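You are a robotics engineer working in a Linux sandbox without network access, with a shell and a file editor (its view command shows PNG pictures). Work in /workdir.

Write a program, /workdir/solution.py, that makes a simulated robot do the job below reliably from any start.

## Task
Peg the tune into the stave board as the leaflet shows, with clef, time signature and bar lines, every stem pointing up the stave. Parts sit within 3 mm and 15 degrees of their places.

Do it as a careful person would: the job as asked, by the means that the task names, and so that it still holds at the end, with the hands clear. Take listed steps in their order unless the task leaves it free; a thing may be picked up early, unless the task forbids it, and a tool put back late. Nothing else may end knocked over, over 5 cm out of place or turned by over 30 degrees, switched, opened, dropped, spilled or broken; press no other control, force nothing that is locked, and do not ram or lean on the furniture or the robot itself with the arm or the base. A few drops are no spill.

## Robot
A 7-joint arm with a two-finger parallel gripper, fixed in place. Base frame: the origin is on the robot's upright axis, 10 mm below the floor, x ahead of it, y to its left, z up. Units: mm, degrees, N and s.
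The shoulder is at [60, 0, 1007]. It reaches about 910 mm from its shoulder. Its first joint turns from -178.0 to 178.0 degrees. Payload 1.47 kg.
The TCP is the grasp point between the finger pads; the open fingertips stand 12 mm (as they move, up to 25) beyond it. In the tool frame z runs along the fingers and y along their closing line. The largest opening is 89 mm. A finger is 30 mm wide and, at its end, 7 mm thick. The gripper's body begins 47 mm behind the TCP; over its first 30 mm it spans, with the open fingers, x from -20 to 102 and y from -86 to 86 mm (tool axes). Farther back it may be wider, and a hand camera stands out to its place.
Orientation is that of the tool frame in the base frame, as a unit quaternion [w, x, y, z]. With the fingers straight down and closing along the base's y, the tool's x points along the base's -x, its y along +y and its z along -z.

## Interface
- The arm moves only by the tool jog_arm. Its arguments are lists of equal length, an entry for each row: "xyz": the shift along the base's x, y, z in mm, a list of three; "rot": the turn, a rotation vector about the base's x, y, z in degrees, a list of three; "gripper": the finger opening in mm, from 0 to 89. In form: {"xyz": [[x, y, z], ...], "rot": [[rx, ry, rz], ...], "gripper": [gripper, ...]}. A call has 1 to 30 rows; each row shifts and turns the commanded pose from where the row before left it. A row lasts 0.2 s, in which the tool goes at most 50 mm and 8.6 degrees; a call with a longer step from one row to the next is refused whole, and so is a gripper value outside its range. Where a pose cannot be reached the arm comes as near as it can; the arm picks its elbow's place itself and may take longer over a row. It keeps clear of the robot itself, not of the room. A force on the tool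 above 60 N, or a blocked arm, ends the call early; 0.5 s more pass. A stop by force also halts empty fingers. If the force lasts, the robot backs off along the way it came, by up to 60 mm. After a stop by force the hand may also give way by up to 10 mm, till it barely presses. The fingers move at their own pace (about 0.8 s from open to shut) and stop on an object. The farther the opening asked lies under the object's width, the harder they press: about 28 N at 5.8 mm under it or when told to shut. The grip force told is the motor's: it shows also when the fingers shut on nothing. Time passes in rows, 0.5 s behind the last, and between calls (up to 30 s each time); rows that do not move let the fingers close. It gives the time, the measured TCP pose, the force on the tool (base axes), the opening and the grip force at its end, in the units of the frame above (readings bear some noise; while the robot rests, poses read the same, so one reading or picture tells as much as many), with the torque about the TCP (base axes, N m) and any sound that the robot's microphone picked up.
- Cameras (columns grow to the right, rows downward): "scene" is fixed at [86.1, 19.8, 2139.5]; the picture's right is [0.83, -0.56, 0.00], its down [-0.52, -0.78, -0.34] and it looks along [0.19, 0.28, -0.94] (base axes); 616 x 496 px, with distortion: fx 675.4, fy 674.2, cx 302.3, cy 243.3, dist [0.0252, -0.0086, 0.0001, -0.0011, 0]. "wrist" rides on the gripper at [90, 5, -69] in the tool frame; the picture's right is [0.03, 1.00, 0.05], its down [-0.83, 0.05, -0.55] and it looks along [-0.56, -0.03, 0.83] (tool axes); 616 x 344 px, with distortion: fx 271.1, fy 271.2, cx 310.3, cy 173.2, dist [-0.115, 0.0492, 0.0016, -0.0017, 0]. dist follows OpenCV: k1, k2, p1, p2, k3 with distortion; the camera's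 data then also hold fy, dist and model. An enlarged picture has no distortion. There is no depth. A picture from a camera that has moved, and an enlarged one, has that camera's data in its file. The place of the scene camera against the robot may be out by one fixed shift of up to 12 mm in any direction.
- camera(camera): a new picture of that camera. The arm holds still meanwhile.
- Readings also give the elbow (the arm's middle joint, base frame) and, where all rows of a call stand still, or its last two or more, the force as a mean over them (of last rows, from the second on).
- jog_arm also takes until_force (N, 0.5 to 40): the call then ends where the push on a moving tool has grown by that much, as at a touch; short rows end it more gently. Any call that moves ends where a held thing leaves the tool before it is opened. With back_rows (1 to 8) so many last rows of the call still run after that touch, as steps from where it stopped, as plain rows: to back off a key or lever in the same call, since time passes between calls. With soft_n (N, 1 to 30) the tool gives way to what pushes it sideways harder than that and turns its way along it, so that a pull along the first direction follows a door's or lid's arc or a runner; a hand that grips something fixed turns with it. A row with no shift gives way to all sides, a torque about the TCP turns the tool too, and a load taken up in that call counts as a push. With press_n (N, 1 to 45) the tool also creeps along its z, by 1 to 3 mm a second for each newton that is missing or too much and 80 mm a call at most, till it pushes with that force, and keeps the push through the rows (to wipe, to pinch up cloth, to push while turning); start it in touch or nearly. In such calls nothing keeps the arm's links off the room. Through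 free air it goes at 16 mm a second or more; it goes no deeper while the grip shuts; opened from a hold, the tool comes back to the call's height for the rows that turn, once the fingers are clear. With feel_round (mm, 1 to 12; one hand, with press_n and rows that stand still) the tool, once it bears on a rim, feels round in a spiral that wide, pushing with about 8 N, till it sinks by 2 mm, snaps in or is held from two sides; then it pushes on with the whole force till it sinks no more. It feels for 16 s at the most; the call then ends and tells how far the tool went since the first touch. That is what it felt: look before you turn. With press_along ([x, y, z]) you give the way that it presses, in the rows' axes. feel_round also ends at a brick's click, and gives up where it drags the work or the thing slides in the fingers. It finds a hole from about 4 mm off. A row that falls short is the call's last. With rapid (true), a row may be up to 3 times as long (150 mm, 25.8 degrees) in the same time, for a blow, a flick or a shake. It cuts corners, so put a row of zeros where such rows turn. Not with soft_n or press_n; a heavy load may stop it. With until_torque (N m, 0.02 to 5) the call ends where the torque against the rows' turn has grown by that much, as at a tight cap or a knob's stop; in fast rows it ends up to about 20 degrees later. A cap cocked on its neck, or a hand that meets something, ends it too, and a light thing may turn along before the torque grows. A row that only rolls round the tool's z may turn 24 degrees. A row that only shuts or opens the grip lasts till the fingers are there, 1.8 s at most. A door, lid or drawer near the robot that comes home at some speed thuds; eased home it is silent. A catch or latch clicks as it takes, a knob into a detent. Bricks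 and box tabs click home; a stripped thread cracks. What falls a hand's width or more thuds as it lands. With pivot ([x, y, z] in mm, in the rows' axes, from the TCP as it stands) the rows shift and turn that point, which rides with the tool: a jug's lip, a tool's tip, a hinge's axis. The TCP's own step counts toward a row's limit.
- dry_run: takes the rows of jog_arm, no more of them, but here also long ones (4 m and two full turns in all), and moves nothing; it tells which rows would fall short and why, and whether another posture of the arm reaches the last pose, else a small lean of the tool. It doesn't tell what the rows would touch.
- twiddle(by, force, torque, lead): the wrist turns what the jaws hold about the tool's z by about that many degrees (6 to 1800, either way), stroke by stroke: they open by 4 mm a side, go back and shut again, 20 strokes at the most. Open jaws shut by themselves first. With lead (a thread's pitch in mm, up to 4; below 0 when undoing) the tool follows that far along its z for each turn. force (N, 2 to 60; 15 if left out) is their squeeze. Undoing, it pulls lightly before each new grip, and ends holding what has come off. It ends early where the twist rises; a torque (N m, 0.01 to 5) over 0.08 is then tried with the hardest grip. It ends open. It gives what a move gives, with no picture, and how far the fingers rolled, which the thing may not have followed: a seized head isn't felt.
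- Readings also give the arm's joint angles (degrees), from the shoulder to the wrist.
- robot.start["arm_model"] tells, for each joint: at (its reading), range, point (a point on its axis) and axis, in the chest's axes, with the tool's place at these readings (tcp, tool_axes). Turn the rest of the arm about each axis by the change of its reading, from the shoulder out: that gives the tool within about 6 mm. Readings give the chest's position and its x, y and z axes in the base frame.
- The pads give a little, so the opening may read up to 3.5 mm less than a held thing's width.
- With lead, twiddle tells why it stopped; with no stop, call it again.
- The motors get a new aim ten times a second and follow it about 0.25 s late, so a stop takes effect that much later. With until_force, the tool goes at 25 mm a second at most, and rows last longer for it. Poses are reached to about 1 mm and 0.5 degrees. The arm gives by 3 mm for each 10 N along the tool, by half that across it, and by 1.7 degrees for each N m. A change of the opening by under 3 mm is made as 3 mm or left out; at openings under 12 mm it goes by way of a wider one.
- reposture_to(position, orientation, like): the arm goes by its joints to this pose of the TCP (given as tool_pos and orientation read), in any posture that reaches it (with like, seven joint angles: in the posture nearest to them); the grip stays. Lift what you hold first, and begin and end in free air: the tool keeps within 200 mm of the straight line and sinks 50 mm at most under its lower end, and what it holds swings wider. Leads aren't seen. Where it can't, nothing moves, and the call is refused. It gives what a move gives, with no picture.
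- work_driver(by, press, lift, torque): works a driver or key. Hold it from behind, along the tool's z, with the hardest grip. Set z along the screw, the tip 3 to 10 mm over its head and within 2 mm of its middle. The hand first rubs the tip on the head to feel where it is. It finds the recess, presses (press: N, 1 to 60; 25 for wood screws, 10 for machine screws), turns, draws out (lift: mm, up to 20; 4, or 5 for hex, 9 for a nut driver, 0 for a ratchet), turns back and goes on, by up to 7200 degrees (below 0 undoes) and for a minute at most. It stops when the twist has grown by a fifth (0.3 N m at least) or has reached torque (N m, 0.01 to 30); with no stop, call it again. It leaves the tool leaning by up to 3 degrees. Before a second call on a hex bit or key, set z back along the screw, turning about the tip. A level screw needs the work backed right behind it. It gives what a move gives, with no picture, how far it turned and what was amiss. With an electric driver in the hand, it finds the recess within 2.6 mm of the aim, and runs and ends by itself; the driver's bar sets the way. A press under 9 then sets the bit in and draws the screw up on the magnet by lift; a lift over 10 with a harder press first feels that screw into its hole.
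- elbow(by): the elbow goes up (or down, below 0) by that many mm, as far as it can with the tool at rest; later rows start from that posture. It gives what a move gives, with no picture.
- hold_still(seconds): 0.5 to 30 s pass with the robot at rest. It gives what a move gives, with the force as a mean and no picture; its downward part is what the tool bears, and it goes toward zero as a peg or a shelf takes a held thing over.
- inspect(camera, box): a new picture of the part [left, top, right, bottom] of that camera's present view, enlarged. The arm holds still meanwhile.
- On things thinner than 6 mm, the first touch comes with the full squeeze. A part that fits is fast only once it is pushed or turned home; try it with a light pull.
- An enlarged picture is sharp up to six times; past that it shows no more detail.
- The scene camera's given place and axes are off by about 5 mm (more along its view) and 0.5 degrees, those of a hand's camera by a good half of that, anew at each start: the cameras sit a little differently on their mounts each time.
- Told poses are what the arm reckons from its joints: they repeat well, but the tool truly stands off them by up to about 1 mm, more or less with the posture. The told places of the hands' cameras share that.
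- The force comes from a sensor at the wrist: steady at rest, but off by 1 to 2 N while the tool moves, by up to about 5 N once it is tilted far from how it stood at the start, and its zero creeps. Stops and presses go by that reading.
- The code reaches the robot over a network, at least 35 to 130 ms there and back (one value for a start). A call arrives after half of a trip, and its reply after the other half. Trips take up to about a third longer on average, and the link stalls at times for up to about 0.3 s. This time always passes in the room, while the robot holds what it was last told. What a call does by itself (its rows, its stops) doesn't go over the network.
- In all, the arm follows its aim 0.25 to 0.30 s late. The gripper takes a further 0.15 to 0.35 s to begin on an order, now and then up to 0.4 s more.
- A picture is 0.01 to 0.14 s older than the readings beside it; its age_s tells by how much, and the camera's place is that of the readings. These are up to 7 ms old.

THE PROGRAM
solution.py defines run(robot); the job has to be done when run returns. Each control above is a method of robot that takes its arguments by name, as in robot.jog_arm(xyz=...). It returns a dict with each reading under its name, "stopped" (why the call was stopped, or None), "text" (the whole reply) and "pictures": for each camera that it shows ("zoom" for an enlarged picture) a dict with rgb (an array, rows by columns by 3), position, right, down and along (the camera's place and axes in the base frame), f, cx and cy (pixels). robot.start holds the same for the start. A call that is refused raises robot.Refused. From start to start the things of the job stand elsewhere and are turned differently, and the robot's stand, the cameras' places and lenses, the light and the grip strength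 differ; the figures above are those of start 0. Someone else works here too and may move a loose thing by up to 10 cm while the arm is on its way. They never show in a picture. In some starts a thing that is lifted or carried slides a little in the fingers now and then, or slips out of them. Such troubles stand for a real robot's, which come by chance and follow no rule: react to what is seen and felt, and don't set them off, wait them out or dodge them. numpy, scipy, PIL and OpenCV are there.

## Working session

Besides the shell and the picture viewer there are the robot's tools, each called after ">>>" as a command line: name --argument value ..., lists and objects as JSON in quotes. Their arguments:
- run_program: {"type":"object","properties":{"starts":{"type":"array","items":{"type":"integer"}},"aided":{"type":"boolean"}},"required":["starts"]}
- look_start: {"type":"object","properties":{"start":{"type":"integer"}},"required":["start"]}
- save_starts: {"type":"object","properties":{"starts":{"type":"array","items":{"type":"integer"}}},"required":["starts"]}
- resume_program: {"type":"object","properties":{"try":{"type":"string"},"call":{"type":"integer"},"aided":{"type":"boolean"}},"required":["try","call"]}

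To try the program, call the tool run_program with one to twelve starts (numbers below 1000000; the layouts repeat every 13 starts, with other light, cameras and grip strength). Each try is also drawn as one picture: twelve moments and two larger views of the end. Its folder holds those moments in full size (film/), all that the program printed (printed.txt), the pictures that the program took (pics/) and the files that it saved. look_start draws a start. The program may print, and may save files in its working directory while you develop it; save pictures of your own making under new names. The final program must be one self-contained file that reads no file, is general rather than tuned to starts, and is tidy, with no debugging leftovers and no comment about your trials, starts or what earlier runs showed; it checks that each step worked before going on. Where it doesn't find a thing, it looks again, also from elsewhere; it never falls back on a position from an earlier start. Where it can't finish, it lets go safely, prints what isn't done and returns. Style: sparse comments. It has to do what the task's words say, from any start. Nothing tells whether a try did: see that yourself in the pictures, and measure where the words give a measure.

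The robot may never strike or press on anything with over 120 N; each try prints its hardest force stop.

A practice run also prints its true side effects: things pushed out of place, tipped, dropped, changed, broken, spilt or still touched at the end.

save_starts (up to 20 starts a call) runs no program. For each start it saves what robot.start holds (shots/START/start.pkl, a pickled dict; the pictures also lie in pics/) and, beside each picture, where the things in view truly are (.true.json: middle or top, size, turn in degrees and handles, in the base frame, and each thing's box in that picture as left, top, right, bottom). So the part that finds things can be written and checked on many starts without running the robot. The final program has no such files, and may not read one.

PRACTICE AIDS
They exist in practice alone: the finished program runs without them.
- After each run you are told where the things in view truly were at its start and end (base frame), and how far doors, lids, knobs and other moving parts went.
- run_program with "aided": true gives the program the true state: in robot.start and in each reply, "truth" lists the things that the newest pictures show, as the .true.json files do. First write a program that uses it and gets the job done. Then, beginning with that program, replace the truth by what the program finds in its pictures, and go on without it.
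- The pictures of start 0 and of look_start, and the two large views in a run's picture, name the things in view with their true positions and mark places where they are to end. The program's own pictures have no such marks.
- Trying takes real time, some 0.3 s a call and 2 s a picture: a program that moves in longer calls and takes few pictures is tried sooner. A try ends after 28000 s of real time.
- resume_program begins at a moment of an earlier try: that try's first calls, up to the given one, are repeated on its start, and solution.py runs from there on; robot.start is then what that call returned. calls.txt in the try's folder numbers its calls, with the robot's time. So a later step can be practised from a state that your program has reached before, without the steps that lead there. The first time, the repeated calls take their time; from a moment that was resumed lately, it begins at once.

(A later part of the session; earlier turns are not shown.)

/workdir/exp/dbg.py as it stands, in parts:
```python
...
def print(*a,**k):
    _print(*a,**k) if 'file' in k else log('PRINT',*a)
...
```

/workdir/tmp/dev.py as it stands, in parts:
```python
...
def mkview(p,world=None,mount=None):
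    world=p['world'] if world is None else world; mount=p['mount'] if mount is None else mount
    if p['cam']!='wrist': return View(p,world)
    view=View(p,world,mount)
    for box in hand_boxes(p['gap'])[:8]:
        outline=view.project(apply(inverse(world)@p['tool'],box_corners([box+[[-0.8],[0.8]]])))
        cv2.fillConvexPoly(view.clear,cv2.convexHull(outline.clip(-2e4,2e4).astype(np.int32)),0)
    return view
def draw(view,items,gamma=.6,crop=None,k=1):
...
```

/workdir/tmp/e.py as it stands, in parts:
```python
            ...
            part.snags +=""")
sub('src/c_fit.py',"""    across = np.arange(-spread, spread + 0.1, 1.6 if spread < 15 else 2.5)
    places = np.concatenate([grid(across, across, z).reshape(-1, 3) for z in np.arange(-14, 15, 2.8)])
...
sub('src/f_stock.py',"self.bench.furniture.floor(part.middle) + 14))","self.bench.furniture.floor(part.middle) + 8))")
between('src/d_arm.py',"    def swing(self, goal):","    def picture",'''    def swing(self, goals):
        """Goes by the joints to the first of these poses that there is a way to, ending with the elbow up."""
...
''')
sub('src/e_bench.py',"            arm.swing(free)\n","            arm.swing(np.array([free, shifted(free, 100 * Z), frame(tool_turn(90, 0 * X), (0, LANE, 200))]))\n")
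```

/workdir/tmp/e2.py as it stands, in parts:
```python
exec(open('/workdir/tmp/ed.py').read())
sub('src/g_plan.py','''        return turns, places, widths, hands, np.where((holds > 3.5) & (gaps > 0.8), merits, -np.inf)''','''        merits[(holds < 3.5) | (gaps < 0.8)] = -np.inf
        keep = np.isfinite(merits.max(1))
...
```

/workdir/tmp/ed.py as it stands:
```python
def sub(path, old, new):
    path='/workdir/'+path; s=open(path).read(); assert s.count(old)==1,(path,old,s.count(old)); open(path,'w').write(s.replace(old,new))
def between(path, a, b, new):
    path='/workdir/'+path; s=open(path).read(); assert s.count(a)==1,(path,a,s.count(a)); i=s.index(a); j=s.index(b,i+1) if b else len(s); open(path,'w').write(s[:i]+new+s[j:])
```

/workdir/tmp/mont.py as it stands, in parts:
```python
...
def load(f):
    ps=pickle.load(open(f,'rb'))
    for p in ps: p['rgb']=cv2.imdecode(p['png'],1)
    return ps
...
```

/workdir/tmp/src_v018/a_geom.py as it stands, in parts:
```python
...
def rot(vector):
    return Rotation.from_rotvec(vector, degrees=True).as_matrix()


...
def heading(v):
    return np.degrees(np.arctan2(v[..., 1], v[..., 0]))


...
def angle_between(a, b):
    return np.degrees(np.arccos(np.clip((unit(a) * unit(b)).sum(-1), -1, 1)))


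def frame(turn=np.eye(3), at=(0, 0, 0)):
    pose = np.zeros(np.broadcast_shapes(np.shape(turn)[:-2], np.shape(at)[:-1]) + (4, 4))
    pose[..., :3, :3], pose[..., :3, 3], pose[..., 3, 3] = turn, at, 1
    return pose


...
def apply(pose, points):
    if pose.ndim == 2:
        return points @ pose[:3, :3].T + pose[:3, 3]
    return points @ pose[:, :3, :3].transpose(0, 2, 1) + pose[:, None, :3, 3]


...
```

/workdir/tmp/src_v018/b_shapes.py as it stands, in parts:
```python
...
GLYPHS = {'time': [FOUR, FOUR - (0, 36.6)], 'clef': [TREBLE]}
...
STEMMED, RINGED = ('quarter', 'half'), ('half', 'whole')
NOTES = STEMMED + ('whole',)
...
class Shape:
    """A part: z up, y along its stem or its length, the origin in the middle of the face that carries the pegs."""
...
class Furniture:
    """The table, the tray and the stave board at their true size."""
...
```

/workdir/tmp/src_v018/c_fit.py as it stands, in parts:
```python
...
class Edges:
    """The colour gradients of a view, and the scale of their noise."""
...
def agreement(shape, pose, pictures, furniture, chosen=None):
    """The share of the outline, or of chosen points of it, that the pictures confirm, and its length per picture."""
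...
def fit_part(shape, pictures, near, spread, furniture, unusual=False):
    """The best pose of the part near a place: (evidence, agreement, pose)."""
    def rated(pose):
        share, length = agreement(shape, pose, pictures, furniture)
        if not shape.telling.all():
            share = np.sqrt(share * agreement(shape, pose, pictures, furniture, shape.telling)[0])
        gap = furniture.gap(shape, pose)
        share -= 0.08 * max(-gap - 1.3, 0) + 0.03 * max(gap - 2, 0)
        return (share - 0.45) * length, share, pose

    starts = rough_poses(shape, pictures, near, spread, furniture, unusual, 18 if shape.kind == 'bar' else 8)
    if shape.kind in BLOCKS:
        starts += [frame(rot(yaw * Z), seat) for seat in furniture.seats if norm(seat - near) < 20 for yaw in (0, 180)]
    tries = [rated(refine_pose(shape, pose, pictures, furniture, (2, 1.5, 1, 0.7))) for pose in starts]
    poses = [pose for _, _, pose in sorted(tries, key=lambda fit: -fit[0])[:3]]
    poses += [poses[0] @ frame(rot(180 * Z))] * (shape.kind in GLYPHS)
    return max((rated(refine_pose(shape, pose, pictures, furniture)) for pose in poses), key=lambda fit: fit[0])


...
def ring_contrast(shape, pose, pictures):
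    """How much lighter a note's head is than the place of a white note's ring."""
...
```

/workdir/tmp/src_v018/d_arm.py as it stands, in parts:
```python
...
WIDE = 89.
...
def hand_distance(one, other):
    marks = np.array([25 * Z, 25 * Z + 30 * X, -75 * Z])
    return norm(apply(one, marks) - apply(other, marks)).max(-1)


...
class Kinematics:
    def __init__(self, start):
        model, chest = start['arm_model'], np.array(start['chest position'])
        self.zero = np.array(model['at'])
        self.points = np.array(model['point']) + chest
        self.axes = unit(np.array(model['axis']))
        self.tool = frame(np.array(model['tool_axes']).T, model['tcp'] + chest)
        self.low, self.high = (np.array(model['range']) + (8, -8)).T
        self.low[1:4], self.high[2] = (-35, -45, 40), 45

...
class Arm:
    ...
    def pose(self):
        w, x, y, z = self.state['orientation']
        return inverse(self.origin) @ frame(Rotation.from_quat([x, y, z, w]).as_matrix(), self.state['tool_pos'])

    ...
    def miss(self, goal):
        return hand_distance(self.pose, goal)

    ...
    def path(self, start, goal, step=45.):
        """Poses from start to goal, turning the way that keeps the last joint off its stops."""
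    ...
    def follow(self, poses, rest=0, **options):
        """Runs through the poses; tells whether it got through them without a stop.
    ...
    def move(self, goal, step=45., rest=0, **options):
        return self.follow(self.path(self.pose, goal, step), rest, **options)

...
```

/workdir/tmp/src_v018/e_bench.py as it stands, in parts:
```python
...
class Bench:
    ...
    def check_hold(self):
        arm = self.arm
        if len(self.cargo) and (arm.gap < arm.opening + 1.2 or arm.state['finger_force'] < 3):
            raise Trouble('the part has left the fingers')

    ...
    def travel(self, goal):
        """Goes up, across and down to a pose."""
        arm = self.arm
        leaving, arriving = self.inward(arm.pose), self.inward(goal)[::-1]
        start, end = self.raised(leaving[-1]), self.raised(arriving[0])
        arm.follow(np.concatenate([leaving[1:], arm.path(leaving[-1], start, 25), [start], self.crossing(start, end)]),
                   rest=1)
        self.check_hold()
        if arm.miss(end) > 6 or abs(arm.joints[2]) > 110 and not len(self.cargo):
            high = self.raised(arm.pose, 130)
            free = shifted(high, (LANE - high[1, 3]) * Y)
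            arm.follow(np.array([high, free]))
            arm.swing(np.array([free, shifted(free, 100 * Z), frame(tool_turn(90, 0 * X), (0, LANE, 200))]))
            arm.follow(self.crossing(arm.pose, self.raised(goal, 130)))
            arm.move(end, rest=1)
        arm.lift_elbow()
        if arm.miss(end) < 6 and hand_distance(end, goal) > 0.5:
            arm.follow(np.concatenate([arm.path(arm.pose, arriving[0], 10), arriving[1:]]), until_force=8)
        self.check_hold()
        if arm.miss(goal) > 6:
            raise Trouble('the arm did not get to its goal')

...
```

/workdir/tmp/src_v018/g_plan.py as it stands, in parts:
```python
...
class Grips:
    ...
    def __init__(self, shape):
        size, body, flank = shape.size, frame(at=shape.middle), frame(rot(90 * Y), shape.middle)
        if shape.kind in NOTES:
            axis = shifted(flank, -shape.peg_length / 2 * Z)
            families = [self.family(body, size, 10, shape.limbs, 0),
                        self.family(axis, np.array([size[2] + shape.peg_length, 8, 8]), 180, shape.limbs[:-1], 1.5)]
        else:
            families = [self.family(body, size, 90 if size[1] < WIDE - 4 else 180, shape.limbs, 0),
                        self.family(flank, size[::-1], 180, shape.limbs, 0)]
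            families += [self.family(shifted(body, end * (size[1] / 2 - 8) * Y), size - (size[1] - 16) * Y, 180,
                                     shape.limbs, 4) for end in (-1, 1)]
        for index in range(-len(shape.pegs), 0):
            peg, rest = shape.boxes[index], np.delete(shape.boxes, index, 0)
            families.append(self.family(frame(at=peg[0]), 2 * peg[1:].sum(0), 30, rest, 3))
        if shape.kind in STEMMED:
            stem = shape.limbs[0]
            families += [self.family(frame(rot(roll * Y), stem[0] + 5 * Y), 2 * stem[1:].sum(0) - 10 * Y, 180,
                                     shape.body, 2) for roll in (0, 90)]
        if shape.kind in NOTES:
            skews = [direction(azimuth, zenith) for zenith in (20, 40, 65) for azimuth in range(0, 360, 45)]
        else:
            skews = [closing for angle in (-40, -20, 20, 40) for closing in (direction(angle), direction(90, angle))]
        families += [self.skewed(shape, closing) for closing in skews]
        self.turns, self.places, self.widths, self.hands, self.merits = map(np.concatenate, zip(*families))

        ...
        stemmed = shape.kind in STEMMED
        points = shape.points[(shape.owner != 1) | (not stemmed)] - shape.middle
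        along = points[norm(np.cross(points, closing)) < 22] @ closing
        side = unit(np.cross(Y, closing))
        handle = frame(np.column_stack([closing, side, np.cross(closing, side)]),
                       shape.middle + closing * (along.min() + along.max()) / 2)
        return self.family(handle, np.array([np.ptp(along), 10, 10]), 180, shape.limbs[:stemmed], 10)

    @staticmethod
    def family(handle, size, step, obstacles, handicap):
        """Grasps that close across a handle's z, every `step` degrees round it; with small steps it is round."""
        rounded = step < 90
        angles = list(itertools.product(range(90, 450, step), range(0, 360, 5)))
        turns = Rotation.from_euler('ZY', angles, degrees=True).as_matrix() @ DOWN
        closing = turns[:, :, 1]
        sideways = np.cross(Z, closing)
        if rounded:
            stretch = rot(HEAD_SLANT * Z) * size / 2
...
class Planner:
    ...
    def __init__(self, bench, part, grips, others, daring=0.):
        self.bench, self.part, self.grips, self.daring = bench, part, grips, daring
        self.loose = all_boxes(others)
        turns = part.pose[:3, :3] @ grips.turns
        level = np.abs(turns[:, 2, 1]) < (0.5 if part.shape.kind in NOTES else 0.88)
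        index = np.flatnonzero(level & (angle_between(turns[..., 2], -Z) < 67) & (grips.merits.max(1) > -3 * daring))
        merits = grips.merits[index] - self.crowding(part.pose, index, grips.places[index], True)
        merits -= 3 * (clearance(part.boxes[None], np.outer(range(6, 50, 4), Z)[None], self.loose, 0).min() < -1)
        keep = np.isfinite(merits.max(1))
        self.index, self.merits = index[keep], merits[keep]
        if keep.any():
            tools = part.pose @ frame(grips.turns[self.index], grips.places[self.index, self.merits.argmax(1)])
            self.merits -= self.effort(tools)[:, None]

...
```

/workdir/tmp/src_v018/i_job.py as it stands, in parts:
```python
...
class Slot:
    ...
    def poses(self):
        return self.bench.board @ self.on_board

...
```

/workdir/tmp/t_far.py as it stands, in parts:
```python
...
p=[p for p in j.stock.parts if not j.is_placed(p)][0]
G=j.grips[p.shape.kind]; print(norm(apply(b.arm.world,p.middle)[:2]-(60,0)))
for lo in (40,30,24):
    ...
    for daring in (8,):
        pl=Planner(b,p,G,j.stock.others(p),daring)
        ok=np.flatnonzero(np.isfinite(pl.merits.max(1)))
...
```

```bash
cd /workdir && tail -30 runs/018_start17/log.txt | cut -c1-220; cat tmp/t_mc.py
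```

```text
  seeH #531 0.84 [ 0.6 -0.1  0.2] [0 1 0] gap 80.0  ok
  low h0.3 F [-0.3  0.3  1.1]
  see  #537 0.85 [ 0.1 -0.   0.5] [ 0 -1  0] gap 86.8  ok
 exam #543 [-208    5    7] ti+0.14 -> ti(-209,5,7) t3 y0 u177 ok 2s
CHOOSE #543 t1058 open2 qu(74,-254,-20) t89 y-147 u-7 mv0 LAY m-1.7 w16.5 phi-109 -13>2 sh0.0 x20,-193 5s
  see  #546 0.81 [-0.3  0.  -0.3] [ 0 -1 -1] gap 23.2  ok
  seeH #554 0.80 [-0.3  0.1  0.1] [0 1 0] gap 16.4  ok
  low h0.4 F [-0.2  0.3  0.2]
  see  #559 0.78 [ 0.2 -0.1 -0.2] [0 0 0] gap 23.6  ok
CHOOSE #559 t1099 open2 qu(20,-202,0) t90 y-90 u-17 mv1 LAY m0.5 w16.5 phi-109 2>2 sh0.0 x338,-149 2s
  see  #562 0.79 [ 0.1 -0.1  0.1] [0 0 0] gap 23.6  ok
  seeH #570 0.80 [ 0.2 -0.   0.6] [3 0 0] gap 16.4  ok
  low h0.6 F [-0.2  0.4  1.1]
  see  #576 0.79 [-0.4 -0.5 -0.4] [0 0 0] gap 23.2  ok
CHOOSE #576 t1131 open2 qu(346,-150,-0) t90 y-0 u-17 mv2 SEAT m4.3 w16.5 phi70 -30>59 sh0.0 x309,-189 2s
  see  #579 0.88 [-0.1 -0.2  1.1] [1 0 0] gap 23.2  ok
  seeH #588 0.72 [0.  0.2 0.1] [-1  1 -1] gap 16.8  ok
  low h0.9 F [-0.  -0.2  0.9]
  see  #594 0.86 [-0.3  0.5  0.5] [0 1 0] gap 23.6  ok
CHOOSE #594 t1172 open2 qu(309,-189,-0) t1 y0 u-168 mv3 SEAT m9.8 w14.6 phi-69 0>0 sh0.0 x-172,-24 1s
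  see  #597 0.89 [-0.2 -0.2  0.1] [0 0 0] gap 20.4  ok
  seeH #604 0.85 [0.1 0.2 0.4] [0 0 0] gap 14.8  ok
  low h0.2 F [-0.4  0.5  0.5]
  see  #609 0.84 [ 0.2  0.  -0.1] [0 0 0] gap 21.6  ok
CHOOSE #609 t1202 open1 None None 1s
 board #615 [0.01 0.39] -0.00 tray [-0. -0.] 0.00
REVIEW open ['the half note in column 8'] h0.71/y65 c0.71 t0.77 q0.80 q0.80 q0.80/y-3 q0.78 b0.80 h0.79 b0.81 q0.77 q0.81 q0.78 q0.77 b0.74 w0.69
CHOOSE #659 t1284 open1 None None 1s
PRINT Stopped: a part cannot be grasped. Not pegged in: the half note in column 8
END calls 661 pics 190 t 1287.8 cpu 141 real 1397 rss 552
exec(open('/workdir/tmp/t_state.py').read().split("if __name__")[0])
from scipy.spatial import ConvexHull
rng=np.random.default_rng(int(sys.argv[2]))
run=sys.argv[1]; j=mkjob(run,9999); F=j.bench.furniture; allp=list(j.stock.parts)
def com(sh):
    v=[ConvexHull(s.vertices).volume for s in sh.solids]; return np.average([s.vertices.mean(0) for s in sh.solids],0,v)
def heights(P):
    ins=((F.corners[:,0,:2]<P[:,None,:2])&(P[:,None,:2]<F.corners[:,1,:2])).all(2); return np.where(ins,F.corners[:,1,2],-99).max(1)
def settle(sh,R,xy):
    c=com(sh); P=np.concatenate([sh.points[::2],sh.vertices])-c
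    def h(R): Q=P@R.T+(*xy,0); return (heights(Q)-Q[:,2]).max()
    z=h(R)
    for st in [4]*200+[1.5]*200+[.5]*150:
        R2=rot(direction(rng.uniform(0,360))*st*rng.uniform(.3,1))@R; z2=h(R2)
        if z-2<z2<z: R,z=R2,z2
    return frame(R,np.array([*xy,z])-R@c)
kinds=sys.argv[4].split(',')
for it in range(int(sys.argv[3])):
    kind=kinds[it%len(kinds)]; cand=[p for p in allp if p.shape.kind==kind]; old=cand[rng.integers(len(cand))]; sh=old.shape
    keep=[Part(p.shape,p.pose) for p in allp if p is not old]
    if kind=='clef': [p for p in keep if p.shape.kind=='time'][0].pose=frame(at=HOLDERS[0]*sh.scale)
    for _ in range(20):
        xy=(rng.uniform(-420,420),rng.uniform(-255,40)) if len(sys.argv)<6 else (rng.uniform(-400,400),rng.uniform(-110,40)); p=Part(sh,settle(sh,Rotation.random(random_state=rng.integers(1e9)).as_matrix(),xy))
        if p.gap_to(keep)>0: break
    j.stock.parts=keep+[p]; out=[]; d='%s(%.0f,%.0f,%.0f) t%.0f u%.0f ydir%.0f'%(kind,*p.middle,angle_between(p.pose[:3,2],Z),heading(p.pose[2,:3]),heading(p.pose[:3,1])); p0=p.pose
    for i in range(14):
        q,t=j.choose()
        if not q: break
        out.append('%s%.1f'%('B' if t.into_board else 'S' if t.seated else 'L',t.merit)); q.pose=t.target; q.moves+=1
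        if not t.seated: q.pose=settle(sh,t.target[:3,:3],apply(t.target,com(sh))[:2])
    print('FAIL' if j.open_slots else 'ok',d,*out,flush=True)
    if j.open_slots: pickle.dump((run,kind,p0,old.pose),open('tmp/mcfail.pkl','ab'))
```

```bash
cd /workdir && grep -n "ha(" runs/018_start17/log.txt | cut -c1-200; head -3 runs/018_start17/log.txt | cut -c1-200; python3 tmp/t_far.py 018_start17 659; ls runs | grep -E "start(17|4|30|43|56)$"; grep -n "ha(" runs/018_start56/log.txt | cut -c1-200
```

```text
13: exam #133 [-422   60  -12] ha+0.14 -> ha(-424,61,-20) t90 y154 u148 ok 2s
15: exam #147 [408 -16 -12] ha+0.18 -> ha(406,-12,-11) t14 y-128 u-127 ok 2s
78:CHOOSE #340 t668 open9 ha(406,-12,-11) t14 y-128 u-127 mv0 SEAT m9.8 w14.6 phi110 13>0 sh0.0 x11,-14 1s
fine [525.52 454.9  740.55] -51.6 0.999 [-1.21 -0.89  5.96] [ 0.    0.02  0.   -0.   -0.01  0.01  0.01] 55.3
tune q3 q3 q3 q4 h5 h4 q3 q5 q4 q4 w3
 exam #64 [-365  -20   -4] --1.00 -> None 4s
861.7131232754126
40 8 371 0
30 8 371 0
24 8 371 1
   w26.8 [-0.1  0.8 -0.6] [0.96 0.23 0.15] -7.9
[-0.57  0.82 -0.  ]
w26.8 [-0.1  0.8 -0.6] [0.96 0.23 0.15] 0.71 m-5.9 [ 78.  88.  -6.  29. -54.  26.  66.] [ True  True] [ 57. 150.] [0. 0.]
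w27.8 [ 0.13  0.9  -0.41] [ 0.99 -0.1   0.08] 0.67 m-8.8 [ 84.  89.  -6.  28. -74.  45.  99.] [False  True] [-122.  100.] [16.91  0.  ]
w26.8 [-0.08  0.74 -0.66] [0.96 0.23 0.15] 0.66 m-5.9 [ 78.  93.  -6.  24. -39.  33.  51.] [False  True] [ 29. 155.] [59.62  0.  ]
w27.8 [ 0.13  0.87 -0.48] [ 0.99 -0.1   0.08] 0.64 m-9.1 [ 82. 102.  -6.  24. -59.  48.  82.] [False  True] [ 54. 121.] [188.04   0.  ]
w22.6 [-0.26  0.59 -0.76] [0.76 0.61 0.21] 0.63 m-7.9 [ 75.  92.  -3.  24. -11.  29.   3.] [False  True] [ 41. 142.] [49.66  0.  ]
w27.8 [ 0.13  0.82 -0.56] [ 0.99 -0.1   0.08] 0.60 m-9.3 [ 82. 102.  -7.  24. -51.  49.  75.] [False  True] [ 51. 140.] [208.86   0.  ]
w26.8 [-0.05  0.69 -0.72] [0.96 0.23 0.15] 0.60 m-5.9 [ 78.  94.  -8.  24. -29.  39.  43.] [False  True] [ 14. 141.] [106.17   0.  ]
w22.6 [-0.21  0.54 -0.81] [0.76 0.61 0.21] 0.57 m-6.1 [ 76.  93.  -4.  24. -10.  38.   2.] [False  True] [ 32. 131.] [99.5  0. ]
w26.8 [-0.03  0.62 -0.78] [0.96 0.23 0.15] 0.53 m-5.9 [ 79.  93.  -8.  24. -22.  45.  38.] [False False] [-13. 126.] [113.38  38.46]
w26.8 [-0.03  0.62 -0.78] [-0.96 -0.23 -0.15] 0.53 m-6.0 [  79.   93.   -8.   24.  -22.   45. -142.] [False False] [-13. 148.] [113.56  37.64]
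w22.6 [-0.15  0.49 -0.86] [0.76 0.61 0.21] 0.49 m-5.8 [76. 94. -5. 24. -8. 46.  1.] [False False] [ 26. 120.] [140.59  53.18]
w22.6 [-0.15  0.49 -0.86] [-0.76 -0.61 -0.21] 0.49 m-5.8 [ 76.  93.  -8.  24.  -3.  45. 167.] [False False] [ 28. 133.] [137.67  53.78]
w27.8 [ 0.36  0.82 -0.45] [ 0.92 -0.24  0.29] 0.47 m-7.7 [ 86. 108.  -8.  24. -56.  68.  70.] [False False] [-93.  21.] [302.2  239.72]
w26.8 [-0.    0.56 -0.83] [-0.96 -0.23 -0.15] 0.46 m-5.9 [  78.   94.   -8.   24.  -17.   52. -147.] [False False] [ -8. 118.] [160.9  111.56]
009_start17
013_start17
015_start17
017_start56
018_start17
018_start56
12: exam #125 [-410   48  -12] ha+0.11 -> ha(-409,48,-18) t98 y178 u-177 ok 2s
13: exam #131 [410 -16 -12] ha+0.18 -> ha(406,-14,-11) t16 y-118 u-142 ok 2s
81:CHOOSE #356 t742 open9 ha(406,-14,-11) t16 y-118 u-142 mv0 SEAT m9.9 w14.6 phi110 11>-4 sh0.0 x11,-14 1s
213:CHOOSE #902 t1788 open1 ha(-410,48,-19) t99 y179 u-178 mv0 LAY m-7.3 w19.8 phi-90 47>54 sh0.0 x339,-190 4s
218: exam #923 [-410   48  -21] ha+0.13 -> ha(-411,49,-19) t99 y155 u-177 ok 3s
219:CHOOSE #923 t1829 open1 ha(-411,49,-19) t99 y155 u-177 mv1 LAY m1.0 w15.2 phi-90 51>59 sh0.0 x339,-190 2s
225:CHOOSE #941 t1873 open1 ha(347,-190,1) t90 y1 u180 mv2 SEAT m5.9 w14.7 phi-80 -36>55 sh0.0 x-20,-5 0s
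236:CHOOSE #1002 t1979 open1 ha(-20,-5,8) t0 y-5 u-87 mv3 SEAT m9.3 w14.7 phi-80 0>0 sh0.0 x-20,-5 1s
```

View /workdir/runs/018_start17/film.png

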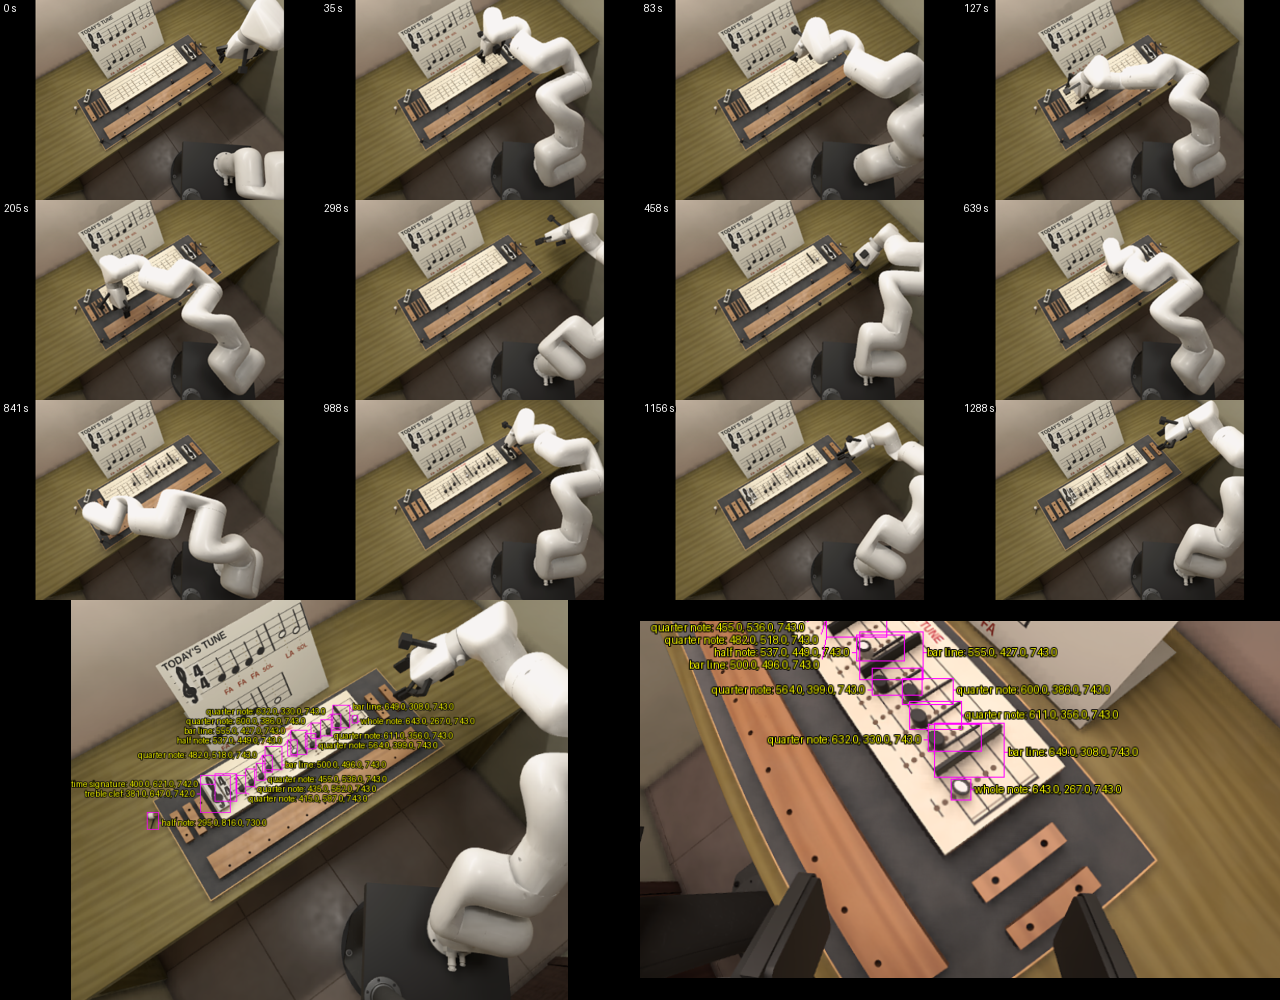

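```bash
cd /workdir && cat > tmp/e1.py <<'EOF'
exec(open('/workdir/tmp/ed.py').read())
sub('src/e_bench.py',"""        if arm.miss(end) < 6 and hand_distance(end, goal) > 0.5:
            arm.follow(np.concatenate([arm.path(arm.pose, arriving[0], 10), arriving[1:]]), until_force=8)
""","""        if arm.miss(end) < 6 and len(arriving) > 1:
            arm.follow(np.concatenate([arm.path(arm.pose, arriving[0], 10), arriving[1:-1]]), rest=1)
            end = arriving[-2]
            self.check_hold()
        if arm.miss(end) < 6 and hand_distance(end, goal) > 0.5:
            arm.move(goal, 10, until_force=8)
""")
between('src/g_plan.py',"        if shape.kind in NOTES:\n            skews =","    @staticmethod\n    def family",'''        self.shape = shape
        self.gather(families)

    def gather(self, families):
        self.arrays = tuple(map(np.concatenate, zip(*families)))
        self.turns, self.places, self.widths, self.hands, self.merits = self.arrays

    def with_last_resorts(self, pose):
        """Adds level grasps across the corners of a part that lies in this pose; they hold it or else turn it."""
        shape, grips, families = self.shape, copy.copy(self), [self.arrays]
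        for yaw, spared in itertools.product(range(0, 180, 12), {0, shape.kind in STEMMED}):
            axes = pose[:3, :3].T @ rot(yaw * Z)
            points = (shape.points[(shape.owner != 1) | (not spared)] - shape.middle) @ axes
            along = points[np.abs(points[:, 1]) < 22, 0]
            handle = frame(axes, shape.middle + axes[:, 0] * (along.min() + along.max()) / 2)
            if np.ptp(along) < WIDE - 7:
                families.append(self.family(handle, np.array([np.ptp(along), 10, 10]), 180, shape.boxes, 12 - 2 * spared))
        grips.gather(families)
        return grips

''')
sub('src/g_plan.py',"""        self.bench, self.part, self.grips, self.daring = bench, part, grips, daring
""","""        grips = grips.with_last_resorts(part.pose) if daring > 2 else grips
        self.bench, self.part, self.grips, self.daring = bench, part, grips, daring
""")
EOF
python3 tmp/e1.py && sed -i 's/^G=j.grips\[p.shape.kind\]; /G=j.grips[p.shape.kind]; G0=G; G=G.with_last_resorts(p.pose); /; s/Planner(b,p,G,/Planner(b,p,G0,/' tmp/t_far.py && time python3 tmp/t_far.py 018_start17 659; time python3 tmp/t_state.py 018_start17 659; time python3 tmp/t_state.py 018_start56 902
```

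```text
861.7131232754126
40 8 866 8
   w54.0 [-0.75  0.43 -0.5 ] [0.5  0.87 0.  ] -9.3
   w22.1 [-0.45  0.62 -0.64] [0.81 0.59 0.  ] -9.3
   w52.0 [-0.61  0.55 -0.57] [0.67 0.74 0.  ] -9.5
   w24.8 [-0.31  0.7  -0.64] [0.91 0.41 0.  ] -10.5
   w24.8 [-0.33  0.75 -0.57] [0.91 0.41 0.  ] -11.0
30 8 866 19
   w22.1 [-0.42  0.57 -0.71] [0.81 0.59 0.  ] -7.8
   w54.0 [-0.66  0.38 -0.64] [0.5  0.87 0.  ] -8.4
   w54.0 [-0.71  0.41 -0.57] [0.5  0.87 0.  ] -8.5
   w52.0 [-0.53  0.47 -0.71] [0.67 0.74 0.  ] -8.8
   w52.0 [-0.57  0.51 -0.64] [0.67 0.74 0.  ] -9.1
24 8 866 20
   w22.1 [-0.42  0.57 -0.71] [0.81 0.59 0.  ] -7.8
   w54.0 [-0.66  0.38 -0.64] [0.5  0.87 0.  ] -8.4
   w54.0 [-0.71  0.41 -0.57] [0.5  0.87 0.  ] -8.5
   w52.0 [-0.53  0.47 -0.71] [0.67 0.74 0.  ] -8.8
   w52.0 [-0.57  0.51 -0.64] [0.67 0.74 0.  ] -9.1
[-0.57  0.82 -0.  ]
w52.0 [-0.67  0.61 -0.42] [0.67 0.74 0.  ] 0.88 m-9.0 [  64.   89.   45.   34.   77.   -3. -125.] [ True False] [ 25. 101.] [0. 0.]
w52.0 [-0.64  0.58 -0.5 ] [0.67 0.74 0.  ] 0.84 m-7.5 [ 68.  87.  27.  38.  60.  -1. -92.] [ True  True] [ 41. 121.] [0. 0.]
w54.0 [-0.78  0.45 -0.42] [0.5  0.87 0.  ] 0.82 m-8.9 [  68.   82.   10.   42.   94.   21. -117.] [ True  True] [ 25. 101.] [0. 0.]
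w30.2 [-0.33  0.75 -0.57] [0.91 0.41 0.  ] 0.80 m-9.1 [ 77.  84. -16.  42. -41.   2.  61.] [ True  True] [ 35. 127.] [0. 0.]
w24.8 [-0.33  0.75 -0.57] [0.91 0.41 0.  ] 0.80 m-8.5 [ 77.  84. -16.  43. -40.   1.  61.] [ True  True] [ 35. 127.] [0. 0.]
w52.0 [-0.61  0.55 -0.57] [0.67 0.74 0.  ] 0.80 m-6.9 [ 71.  85.  15.  41.  46.   3. -67.] [ True  True] [ 35. 127.] [0. 0.]
w54.0 [-0.75  0.43 -0.5 ] [0.5  0.87 0.  ] 0.78 m-6.4 [  69.   83.    9.   40.   80.   19. -102.] [ True  True] [ 40. 107.] [0. 0.]
w22.1 [-0.45  0.62 -0.64] [0.81 0.59 0.  ] 0.77 m-7.0 [73. 85.  1. 41.  4.  4. -5.] [ True  True] [ 23. 101.] [0. 0.]
w40.1 [-0.45  0.62 -0.64] [0.81 0.59 0.  ] 0.77 m-9.0 [74. 86.  1. 38.  2.  5. -3.] [ True  True] [ 21. 100.] [0. 0.]
w30.2 [-0.31  0.7  -0.64] [0.91 0.41 0.  ] 0.75 m-9.0 [ 75.  84.  -7.  40. -30.   9.  43.] [ True  True] [ 41. 123.] [0. 0.]
w24.8 [-0.31  0.7  -0.64] [0.91 0.41 0.  ] 0.75 m-8.3 [ 75.  83.  -8.  41. -30.   8.  43.] [ True  True] [ 41. 122.] [0. 0.]
w52.0 [-0.57  0.51 -0.64] [0.67 0.74 0.  ] 0.75 m-6.9 [ 72.  84.   8.  39.  33.   9. -48.] [ True  True] [ 38. 127.] [0. 0.]
w54.0 [-0.71  0.41 -0.57] [0.5  0.87 0.  ] 0.74 m-6.4 [ 70.  83.   8.  39.  64.  19. -86.] [ True  True] [ 55. 110.] [0. 0.]
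w55.4 [-0.86  0.28 -0.42] [0.31 0.95 0.  ] 0.72 m-8.8 [  66.   87.    6.   33.   80.   36. -107.] [ True  True] [25. 83.] [0. 0.]
018_start17 0 3 h0 L -12.2 | h1 S 4.7 | h2 B 9.3
018_start56 0 2 h0 L -10.8 | h1 B 5.1
real	0m20.977s
user	0m20.587s
sys	0m0.580s

real	0m15.458s
user	0m15.332s
sys	0m0.324s

real	0m12.362s
user	0m12.140s
sys	0m0.424s
```

```bash
cd /workdir && cat > tmp/e1.py <<'EOF'
exec(open('/workdir/tmp/ed.py').read())
sub('src/g_plan.py',"""            handle = frame(axes, shape.middle + axes[:, 0] * (along.min() + along.max()) / 2)
            if np.ptp(along) < WIDE - 7:
                families.append(self.family(handle, np.array([np.ptp(along), 10, 10]), 180, shape.boxes, 12 - 2 * spared))
""","""            handle, width = frame(axes, shape.middle + axes[:, 0] * (along.min() + along.max()) / 2), np.ptp(along)
            if width < WIDE - 7:
                families.append(self.family(handle, np.array([width, 10, 10]), 180, shape.boxes, 9 + width / 12))
""")
sub('src/d_arm.py',"(-35, -45, 40), 45","(-35, -45, 32), 45")
EOF
python3 tmp/e1.py; python3 tmp/t_state.py 018_start17 659; grep -n -E "ha\(|wh\(" runs/018_start59/log.txt | cut -c1-170 | head -20
cat > tmp/t_rec.py <<'EOF'
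exec(open('/workdir/tmp/dev.py').read())
run=sys.argv[1]; ps=pickle.load(open(f'runs/{run}/pics.pkl','rb')); ims=[]
for a in sys.argv[2:]:
    n,near,kinds=a.split(':'); near=np.array(eval(near),float)
    sel=[p for p in ps if p['n']<=int(n)][-3:]
    for p in sel: p['rgb']=cv2.imdecode(p['png'],1)
    pics=[Edges(mkview(p)) for p in sel]; sc=sel[0]['scale']; F=Furniture(sc); items=[]
    for kind in kinds.split(','):
        sh=Shape(kind,sc)
        for spread in (14,24):
            e,s,pose=fit_part(sh,pics,near,spread,F,False)
            print(n,kind,spread,'%.1f %.2f'%(e,s),apply(pose,sh.middle),'tilt %.0f yaw %.0f'%(angle_between(pose[:3,2],Z),heading(pose[:3,0])),'ring %.2f'%ring_contrast(sh,pose,pics),'stem',agreement(sh,pose,pics,F,sh.owner==1))
            if spread==14: items.append((sh,pose))
    ims+=[draw(e.view,items,crop=400,k=2) for e in pics]
cv2.imwrite('tmp/m1.png',np.vstack([np.hstack(ims[i:i+3]) for i in range(0,len(ims),3)]))
EOF
```

```text
018_start17 0 3 h0 L -11.5 | h1 S 4.7 | h2 B 9.3
17: exam #145 [   8 -212  -12] ha+0.05 ha+0.05 -> ha(6,-211,-10) t90 y118 u-179 ok 6s
19: exam #163 [ 382 -146  -12] wh+0.07 -> wh(383,-145,-18) t97 y-25 u177 !!T:ha [ 7.5 17.8 -0. ] dt-0 2s
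22: exam #181 [-396  -52  -12] wh+0.17 -> wh(-394,-51,-10) t0 y18 u46 !!T:wh [-2.  -0.7  1. ] dt-0 2s
35: exam #272 [ 382 -145  -17] qu+0.28 qu+0.06 qu+0.23 ha+0.13 -> ha(383,-145,-18) t98 y-25 u-178 ok 2s
36: exam #272 [ 386 -114  -12]  -> ha(383,-145,-18) t98 y-25 u-178 ok 8s
39:CHOOSE #272 t633 open16 wh(-394,-51,-10) t0 y18 u46 mv0 SEAT m9.0 w17.7 phi20 20>19 sh0.0 x204,-23 1s
101:CHOOSE #451 t980 open9 ha(383,-145,-18) t98 y-25 u-178 mv0 LAY m5.7 w14.2 phi-90 2>9 sh0.0 x316,-177 1s
107:CHOOSE #466 t1011 open9 ha(324,-177,2) t89 y1 u179 mv1 SEAT m6.5 w13.8 phi-80 -31>59 sh0.0 x10,-13 0s
117:CHOOSE #485 t1046 open8 ha(6,-211,-10) t90 y118 u-179 mv0 LAY m9.4 w13.8 phi-80 -10>-11 sh0.0 x316,-177 2s
123:CHOOSE #501 t1083 open8 ha(324,-178,2) t90 y0 u180 mv1 SEAT m6.3 w13.8 phi-80 -31>59 sh0.0 x-19,-4 0s
```

```bash
cd /workdir && python3 tmp/t_rec.py 018_start59 '163:(382,-146,-12):half,whole'
```

```text
163 half 14 28.8 0.70 [ 382.77 -144.87  -17.72] tilt 98 yaw 164 ring 1.63 stem (np.float64(0.7251460341977276), np.float64(41.63333333366666))
163 half 24 28.8 0.70 [ 382.77 -144.87  -17.72] tilt 98 yaw 164 ring 1.63 stem (np.float64(0.725109656658558), np.float64(41.63333333366666))
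163 whole 14 18.1 0.69 [ 382.87 -144.88  -17.65] tilt 97 yaw 130 ring 1.64 stem (np.float64(0.45746828238676296), np.float64(18.533333333666665))
163 whole 24 18.2 0.69 [ 382.87 -144.89  -17.65] tilt 97 yaw 130 ring 1.65 stem (np.float64(0.45761825871331835), np.float64(18.533333333666665))
```

View /workdir/tmp/m1.png

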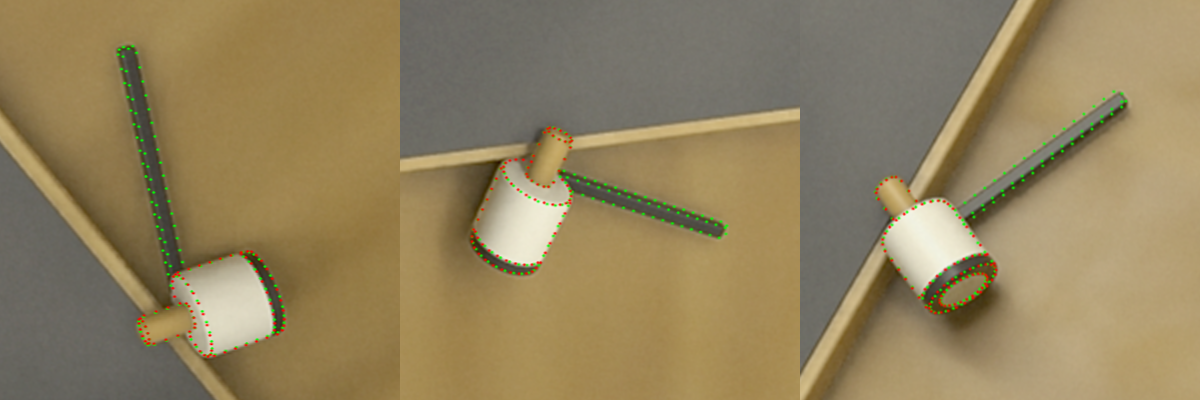

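```bash
cd /workdir && sed -n 1,39p runs/018_start59/log.txt | cut -c1-170
```

```text
fine [460.93 498.77 740.11] -48.4 0.9324 [ 0.61 -1.62  5.68] [ 0.    0.01 -0.14  0.22 -0.12 -0.21  0.  ] 51.8
tune q3 q3 q3 q4 h5 h4 q3 q5 q4 q4 w3
   #34 repo 80.7  [-396.19 -100.24  225.79] F [0.5 0.6 0.3] gap 88.8 0.0 [87, 40, 0, 67, -11, 54, 53]  
 exam #65 [-340  -19   -4] --1.00 -> None 4s
 exam #71 [-303  -19   -4] ba+0.24 -> ba(-304,-19,-0) t0 y0 u65 ok 3s
 exam #77 [-269  -19   -4] ba+0.22 -> ba(-269,-19,-0) t0 y0 u85 ok 5s
 exam #84 [289 -19  -4] cl+0.19 -> cl(289,-18,-1) t1 y-180 u-175 ok 5s
 exam #90 [340 -19  -4] ba+0.13 -> ba(340,-18,-1) t1 y30 u-5 ok 4s
 exam #102 [-422 -128  -12] ti+0.20 ti+0.22 ti+0.22 -> ti(-398,-136,-8) t9 y-115 u91 ok 11s
 exam #108 [-240 -234  -12] --1.00 -> None 2s
 exam #114 [-396    6  -12] qu+0.03 qu+0.15 -> qu(-398,6,-19) t90 y143 u-7 !!T:qu [-1.7 -0.6  1.3] dt-0 6s
 exam #128 [ 266 -232  -12] qu+0.03 qu-0.00 qu+0.04 --1.00 -> qu(267,-233,-17) t97 y-91 u-175 ok 10s
   #130 jog_ 287.1  [-15.98 -91.39 118.19] F [ 0.5 -0.3 -0.1] gap 88.8 0.1 [175, -77, -90, 89, -56, 89, 28] ['out of reach, approached as far as the arm can: row 1 (row 1
   #131 jog_ 288.0  [-14.94 -90.98 135.69] F [ 0.4 -0.2  0. ] gap 88.8 0.1 [175, -76, -89, 88, -55, 90, 28] ['out of reach, approached as far as the arm can: row 1 (row 1
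   #132 repo 291.9  [-16.76 -99.8  171.89] F [ 0.2 -0.2 -0.1] gap 88.8 0.0 [47, 26, 1, 91, 17, 76, -15]  
 exam #139 [-168 -106  -12] qu+0.12 -> qu(-164,-105,-10) t91 y54 u-180 ok 2s
 exam #145 [   8 -212  -12] ha+0.05 ha+0.05 -> ha(6,-211,-10) t90 y118 u-179 ok 6s
 exam #157 [-120  -84  -12] qu+0.02 qu-0.03 --1.00 qu+0.09 -> qu(-116,-79,-10) t91 y83 u-179 ok 10s
 exam #163 [ 382 -146  -12] wh+0.07 -> wh(383,-145,-18) t97 y-25 u177 !!T:ha [ 7.5 17.8 -0. ] dt-0 2s
 exam #169 [-104 -222  -12] qu+0.11 -> qu(-106,-221,-10) t92 y155 u-168 ok 2s
 exam #175 [ 378 -240  -12] qu+0.17 -> qu(375,-241,-19) t91 y-123 u180 ok 2s
 exam #181 [-396  -52  -12] wh+0.17 -> wh(-394,-51,-10) t0 y18 u46 !!T:wh [-2.  -0.7  1. ] dt-0 2s
 exam #187 [294 -76 -12] --1.00 -> None 2s
 exam #193 [342 -66 -12] --1.00 -> None 2s
 exam #199 [338  22 -12] --1.00 -> None 2s
 exam #205 [ 196 -226  -12] qu+0.15 -> qu(197,-235,-20) t180 y-36 u-178 ok 2s
 exam #211 [-288  -64  -12] --1.00 -> None 2s
 exam #217 [-240 -234  -12] --1.00 qu+0.14 -> qu(-241,-235,-16) t58 y75 u-178 ok 6s
 exam #223 [294 -76 -12] --1.00 --1.00 -> None 5s
 exam #229 [342 -66 -12] --1.00 --1.00 -> None 6s
 exam #235 [-416 -148  -12] --1.00 --1.00 -> None 5s
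 exam #241 [338  22 -12] --1.00 --1.00 -> None 5s
 exam #247 [-288  -64  -12] --1.00 --1.00 -> None 5s
 exam #253 [-250  -66  -12] --1.00 --1.00 -> None 5s
 exam #272 [ 382 -145  -17] qu+0.28 qu+0.06 qu+0.23 ha+0.13 -> ha(383,-145,-18) t98 y-25 u-178 ok 2s
 exam #272 [ 386 -114  -12]  -> ha(383,-145,-18) t98 y-25 u-178 ok 8s
searched () {} missing {} t 633.0
searched () {'thorough': True} missing {} t 633.0
CHOOSE #272 t633 open16 wh(-394,-51,-10) t0 y18 u46 mv0 SEAT m9.0 w17.7 phi20 20>19 sh0.0 x204,-23 1s
```

```bash
cd /workdir && python3 tmp/t_rec.py 018_start59 '163:(382,-146,-12.5):half,whole' '108:(-240,-234,-12.5):quarter' '151:(-120,-84,-12.5):quarter'
```

```text
163 half 14 11.6 0.55 [ 382.99 -145.07  -17.58] tilt 95 yaw 173 ring 1.19 stem (np.float64(0.39237775812609954), np.float64(41.300000000333334))
163 half 24 28.6 0.70 [ 382.77 -144.87  -17.72] tilt 98 yaw 164 ring 1.64 stem (np.float64(0.7249617664176692), np.float64(41.63333333366666))
163 whole 14 18.1 0.69 [ 382.87 -144.89  -17.65] tilt 97 yaw 130 ring 1.65 stem (np.float64(0.45730936446108766), np.float64(18.533333333666665))
163 whole 24 18.1 0.69 [ 382.87 -144.89  -17.65] tilt 97 yaw 129 ring 1.65 stem (np.float64(0.4578491156301548), np.float64(18.533333333666665))
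108 quarter 14 2.6 0.48 [-240.54 -231.59  -13.81] tilt 101 yaw -152 ring -0.02 stem (np.float64(0.8560799597709656), np.float64(43.700000000333326))
108 quarter 24 -4.2 0.40 [-240.09 -230.94  -17.95] tilt 89 yaw 89 ring -0.01 stem (np.float64(0.539402110162284), np.float64(40.96666666699999))
151 quarter 14 12.1 0.58 [-116.32  -78.99  -10.24] tilt 90 yaw -1 ring 0.01 stem (np.float64(0.6479562380915348), np.float64(41.300000000333334))
151 quarter 24 11.4 0.58 [-116.32  -78.86  -10.05] tilt 89 yaw 12 ring 0.01 stem (np.float64(0.6372796496398926), np.float64(41.300000000333334))
```

View /workdir/tmp/m1.png

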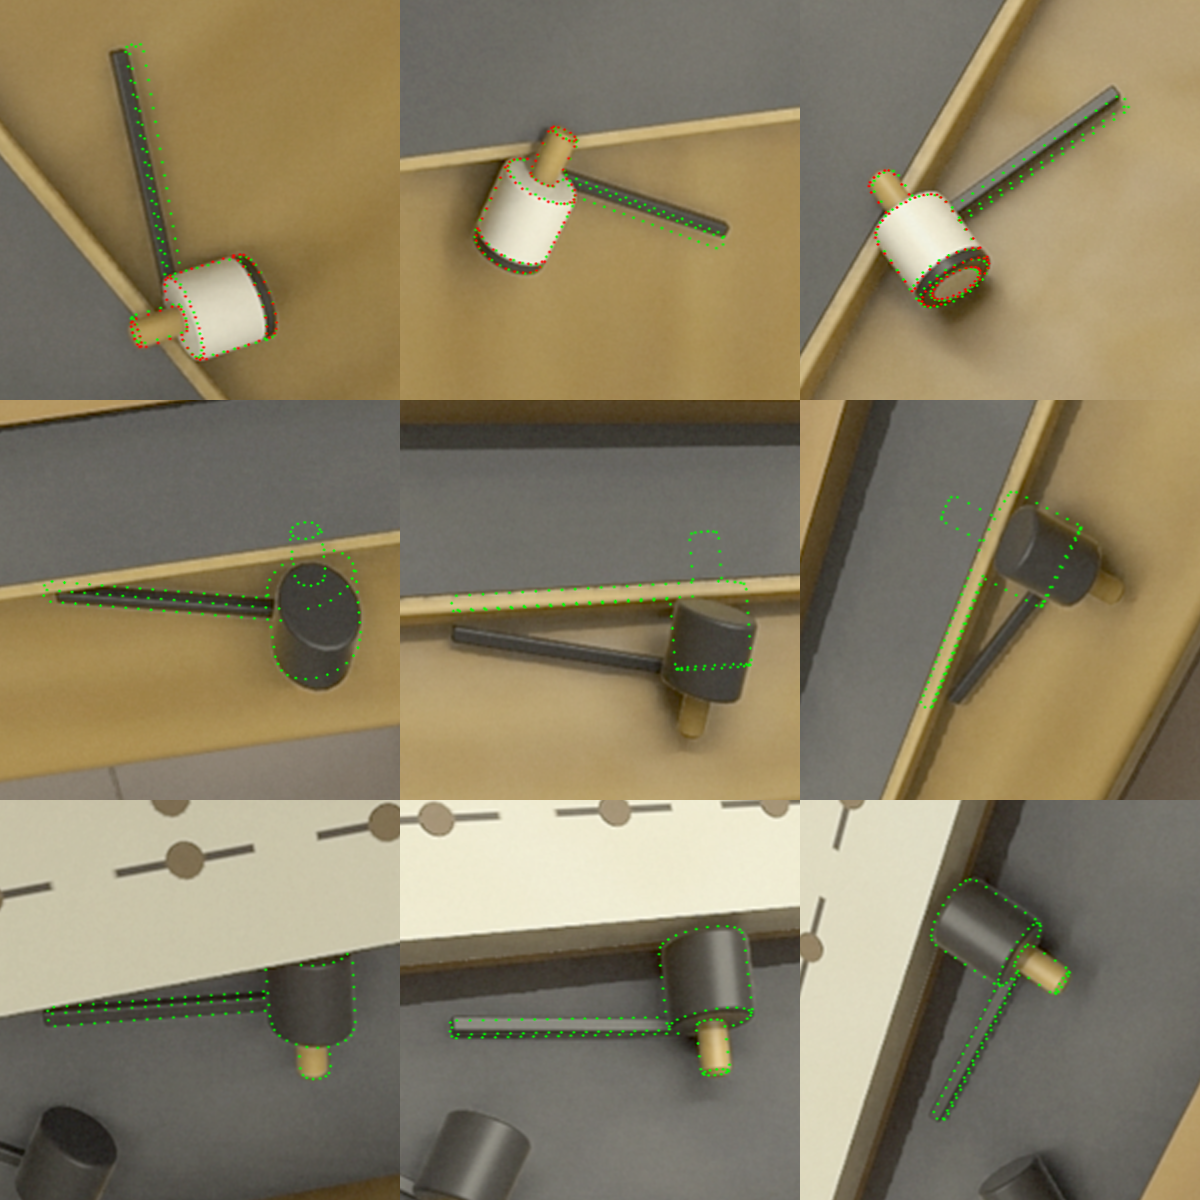

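```bash
cd /workdir && cat > tmp/e1.py <<'EOF'
exec(open('/workdir/tmp/ed.py').read())
sub('src/c_fit.py',"""    poses += [poses[0] @ frame(rot(180 * Z))] * (shape.kind in GLYPHS)
""","""    # A printed block may be the other way round, and a stem may be fitted to the wrong one of its edges.
    turns = [180 * Z] * (shape.kind in GLYPHS) + [4 * X, -4 * X, 4 * Z, -4 * Z] * (shape.kind in STEMMED)
    poses += [poses[0] @ frame(rot(turn)) for turn in turns]
""")
EOF
python3 tmp/e1.py; python3 tmp/t_rec.py 018_start59 '163:(382,-146,-12.5):half,whole' '151:(-120,-84,-12.5):quarter'; sh mk.sh; (timeout 500 python3 tmp/t_mc.py 018_start56 5 10 quarter,bar,whole,clef,time far)
```

```text
163 half 14 28.8 0.70 [ 382.77 -144.87  -17.72] tilt 98 yaw 164 ring 1.63 stem (np.float64(0.7254284625911828), np.float64(41.63333333366666))
163 half 24 29.6 0.71 [ 382.77 -144.84  -17.69] tilt 98 yaw 170 ring 1.65 stem (np.float64(0.7521777164723783), np.float64(41.63333333366666))
163 whole 14 18.1 0.69 [ 382.87 -144.89  -17.65] tilt 97 yaw 130 ring 1.65 stem (np.float64(0.45730936446108766), np.float64(18.533333333666665))
163 whole 24 18.1 0.69 [ 382.87 -144.89  -17.65] tilt 97 yaw 129 ring 1.65 stem (np.float64(0.4578491156301548), np.float64(18.533333333666665))
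151 quarter 14 12.5 0.59 [-116.2   -79.05  -10.  ] tilt 88 yaw 94 ring 0.01 stem (np.float64(0.6798528428011041), np.float64(40.63333333366666))
151 quarter 24 12.9 0.59 [-116.18  -79.02   -9.96] tilt 89 yaw 92 ring 0.01 stem (np.float64(0.6817241565962661), np.float64(40.63333333366666))
lint ok
ok quarter(244,-34,8) t90 u-35 ydir55 L0.8 L1.0 S4.6 B10.0
ok bar(352,-78,-10) t69 u176 ydir89 L2.6 B1.6
ok whole(-136,-95,-13) t90 u116 ydir-99 L3.6 B4.9
ok clef(351,-78,7) t58 u-168 ydir-136 L6.2 S5.4 B9.9 B6.9
ok time(176,-79,10) t59 u-14 ydir-19 B5.9
ok quarter(-332,-106,-12) t90 u155 ydir106 L6.3 S5.1 B9.3
ok bar(-348,-9,-12) t141 u-178 ydir88 L1.9 L6.6 L6.6 L6.6 B0.3
ok whole(-292,-24,-1) t90 u104 ydir162 L10.5 B4.9
ok clef(205,-98,6) t32 u-27 ydir-30 L3.6 B4.8 B6.9
ok time(304,-35,2) t90 u-180 ydir47 S5.5 B9.4
```

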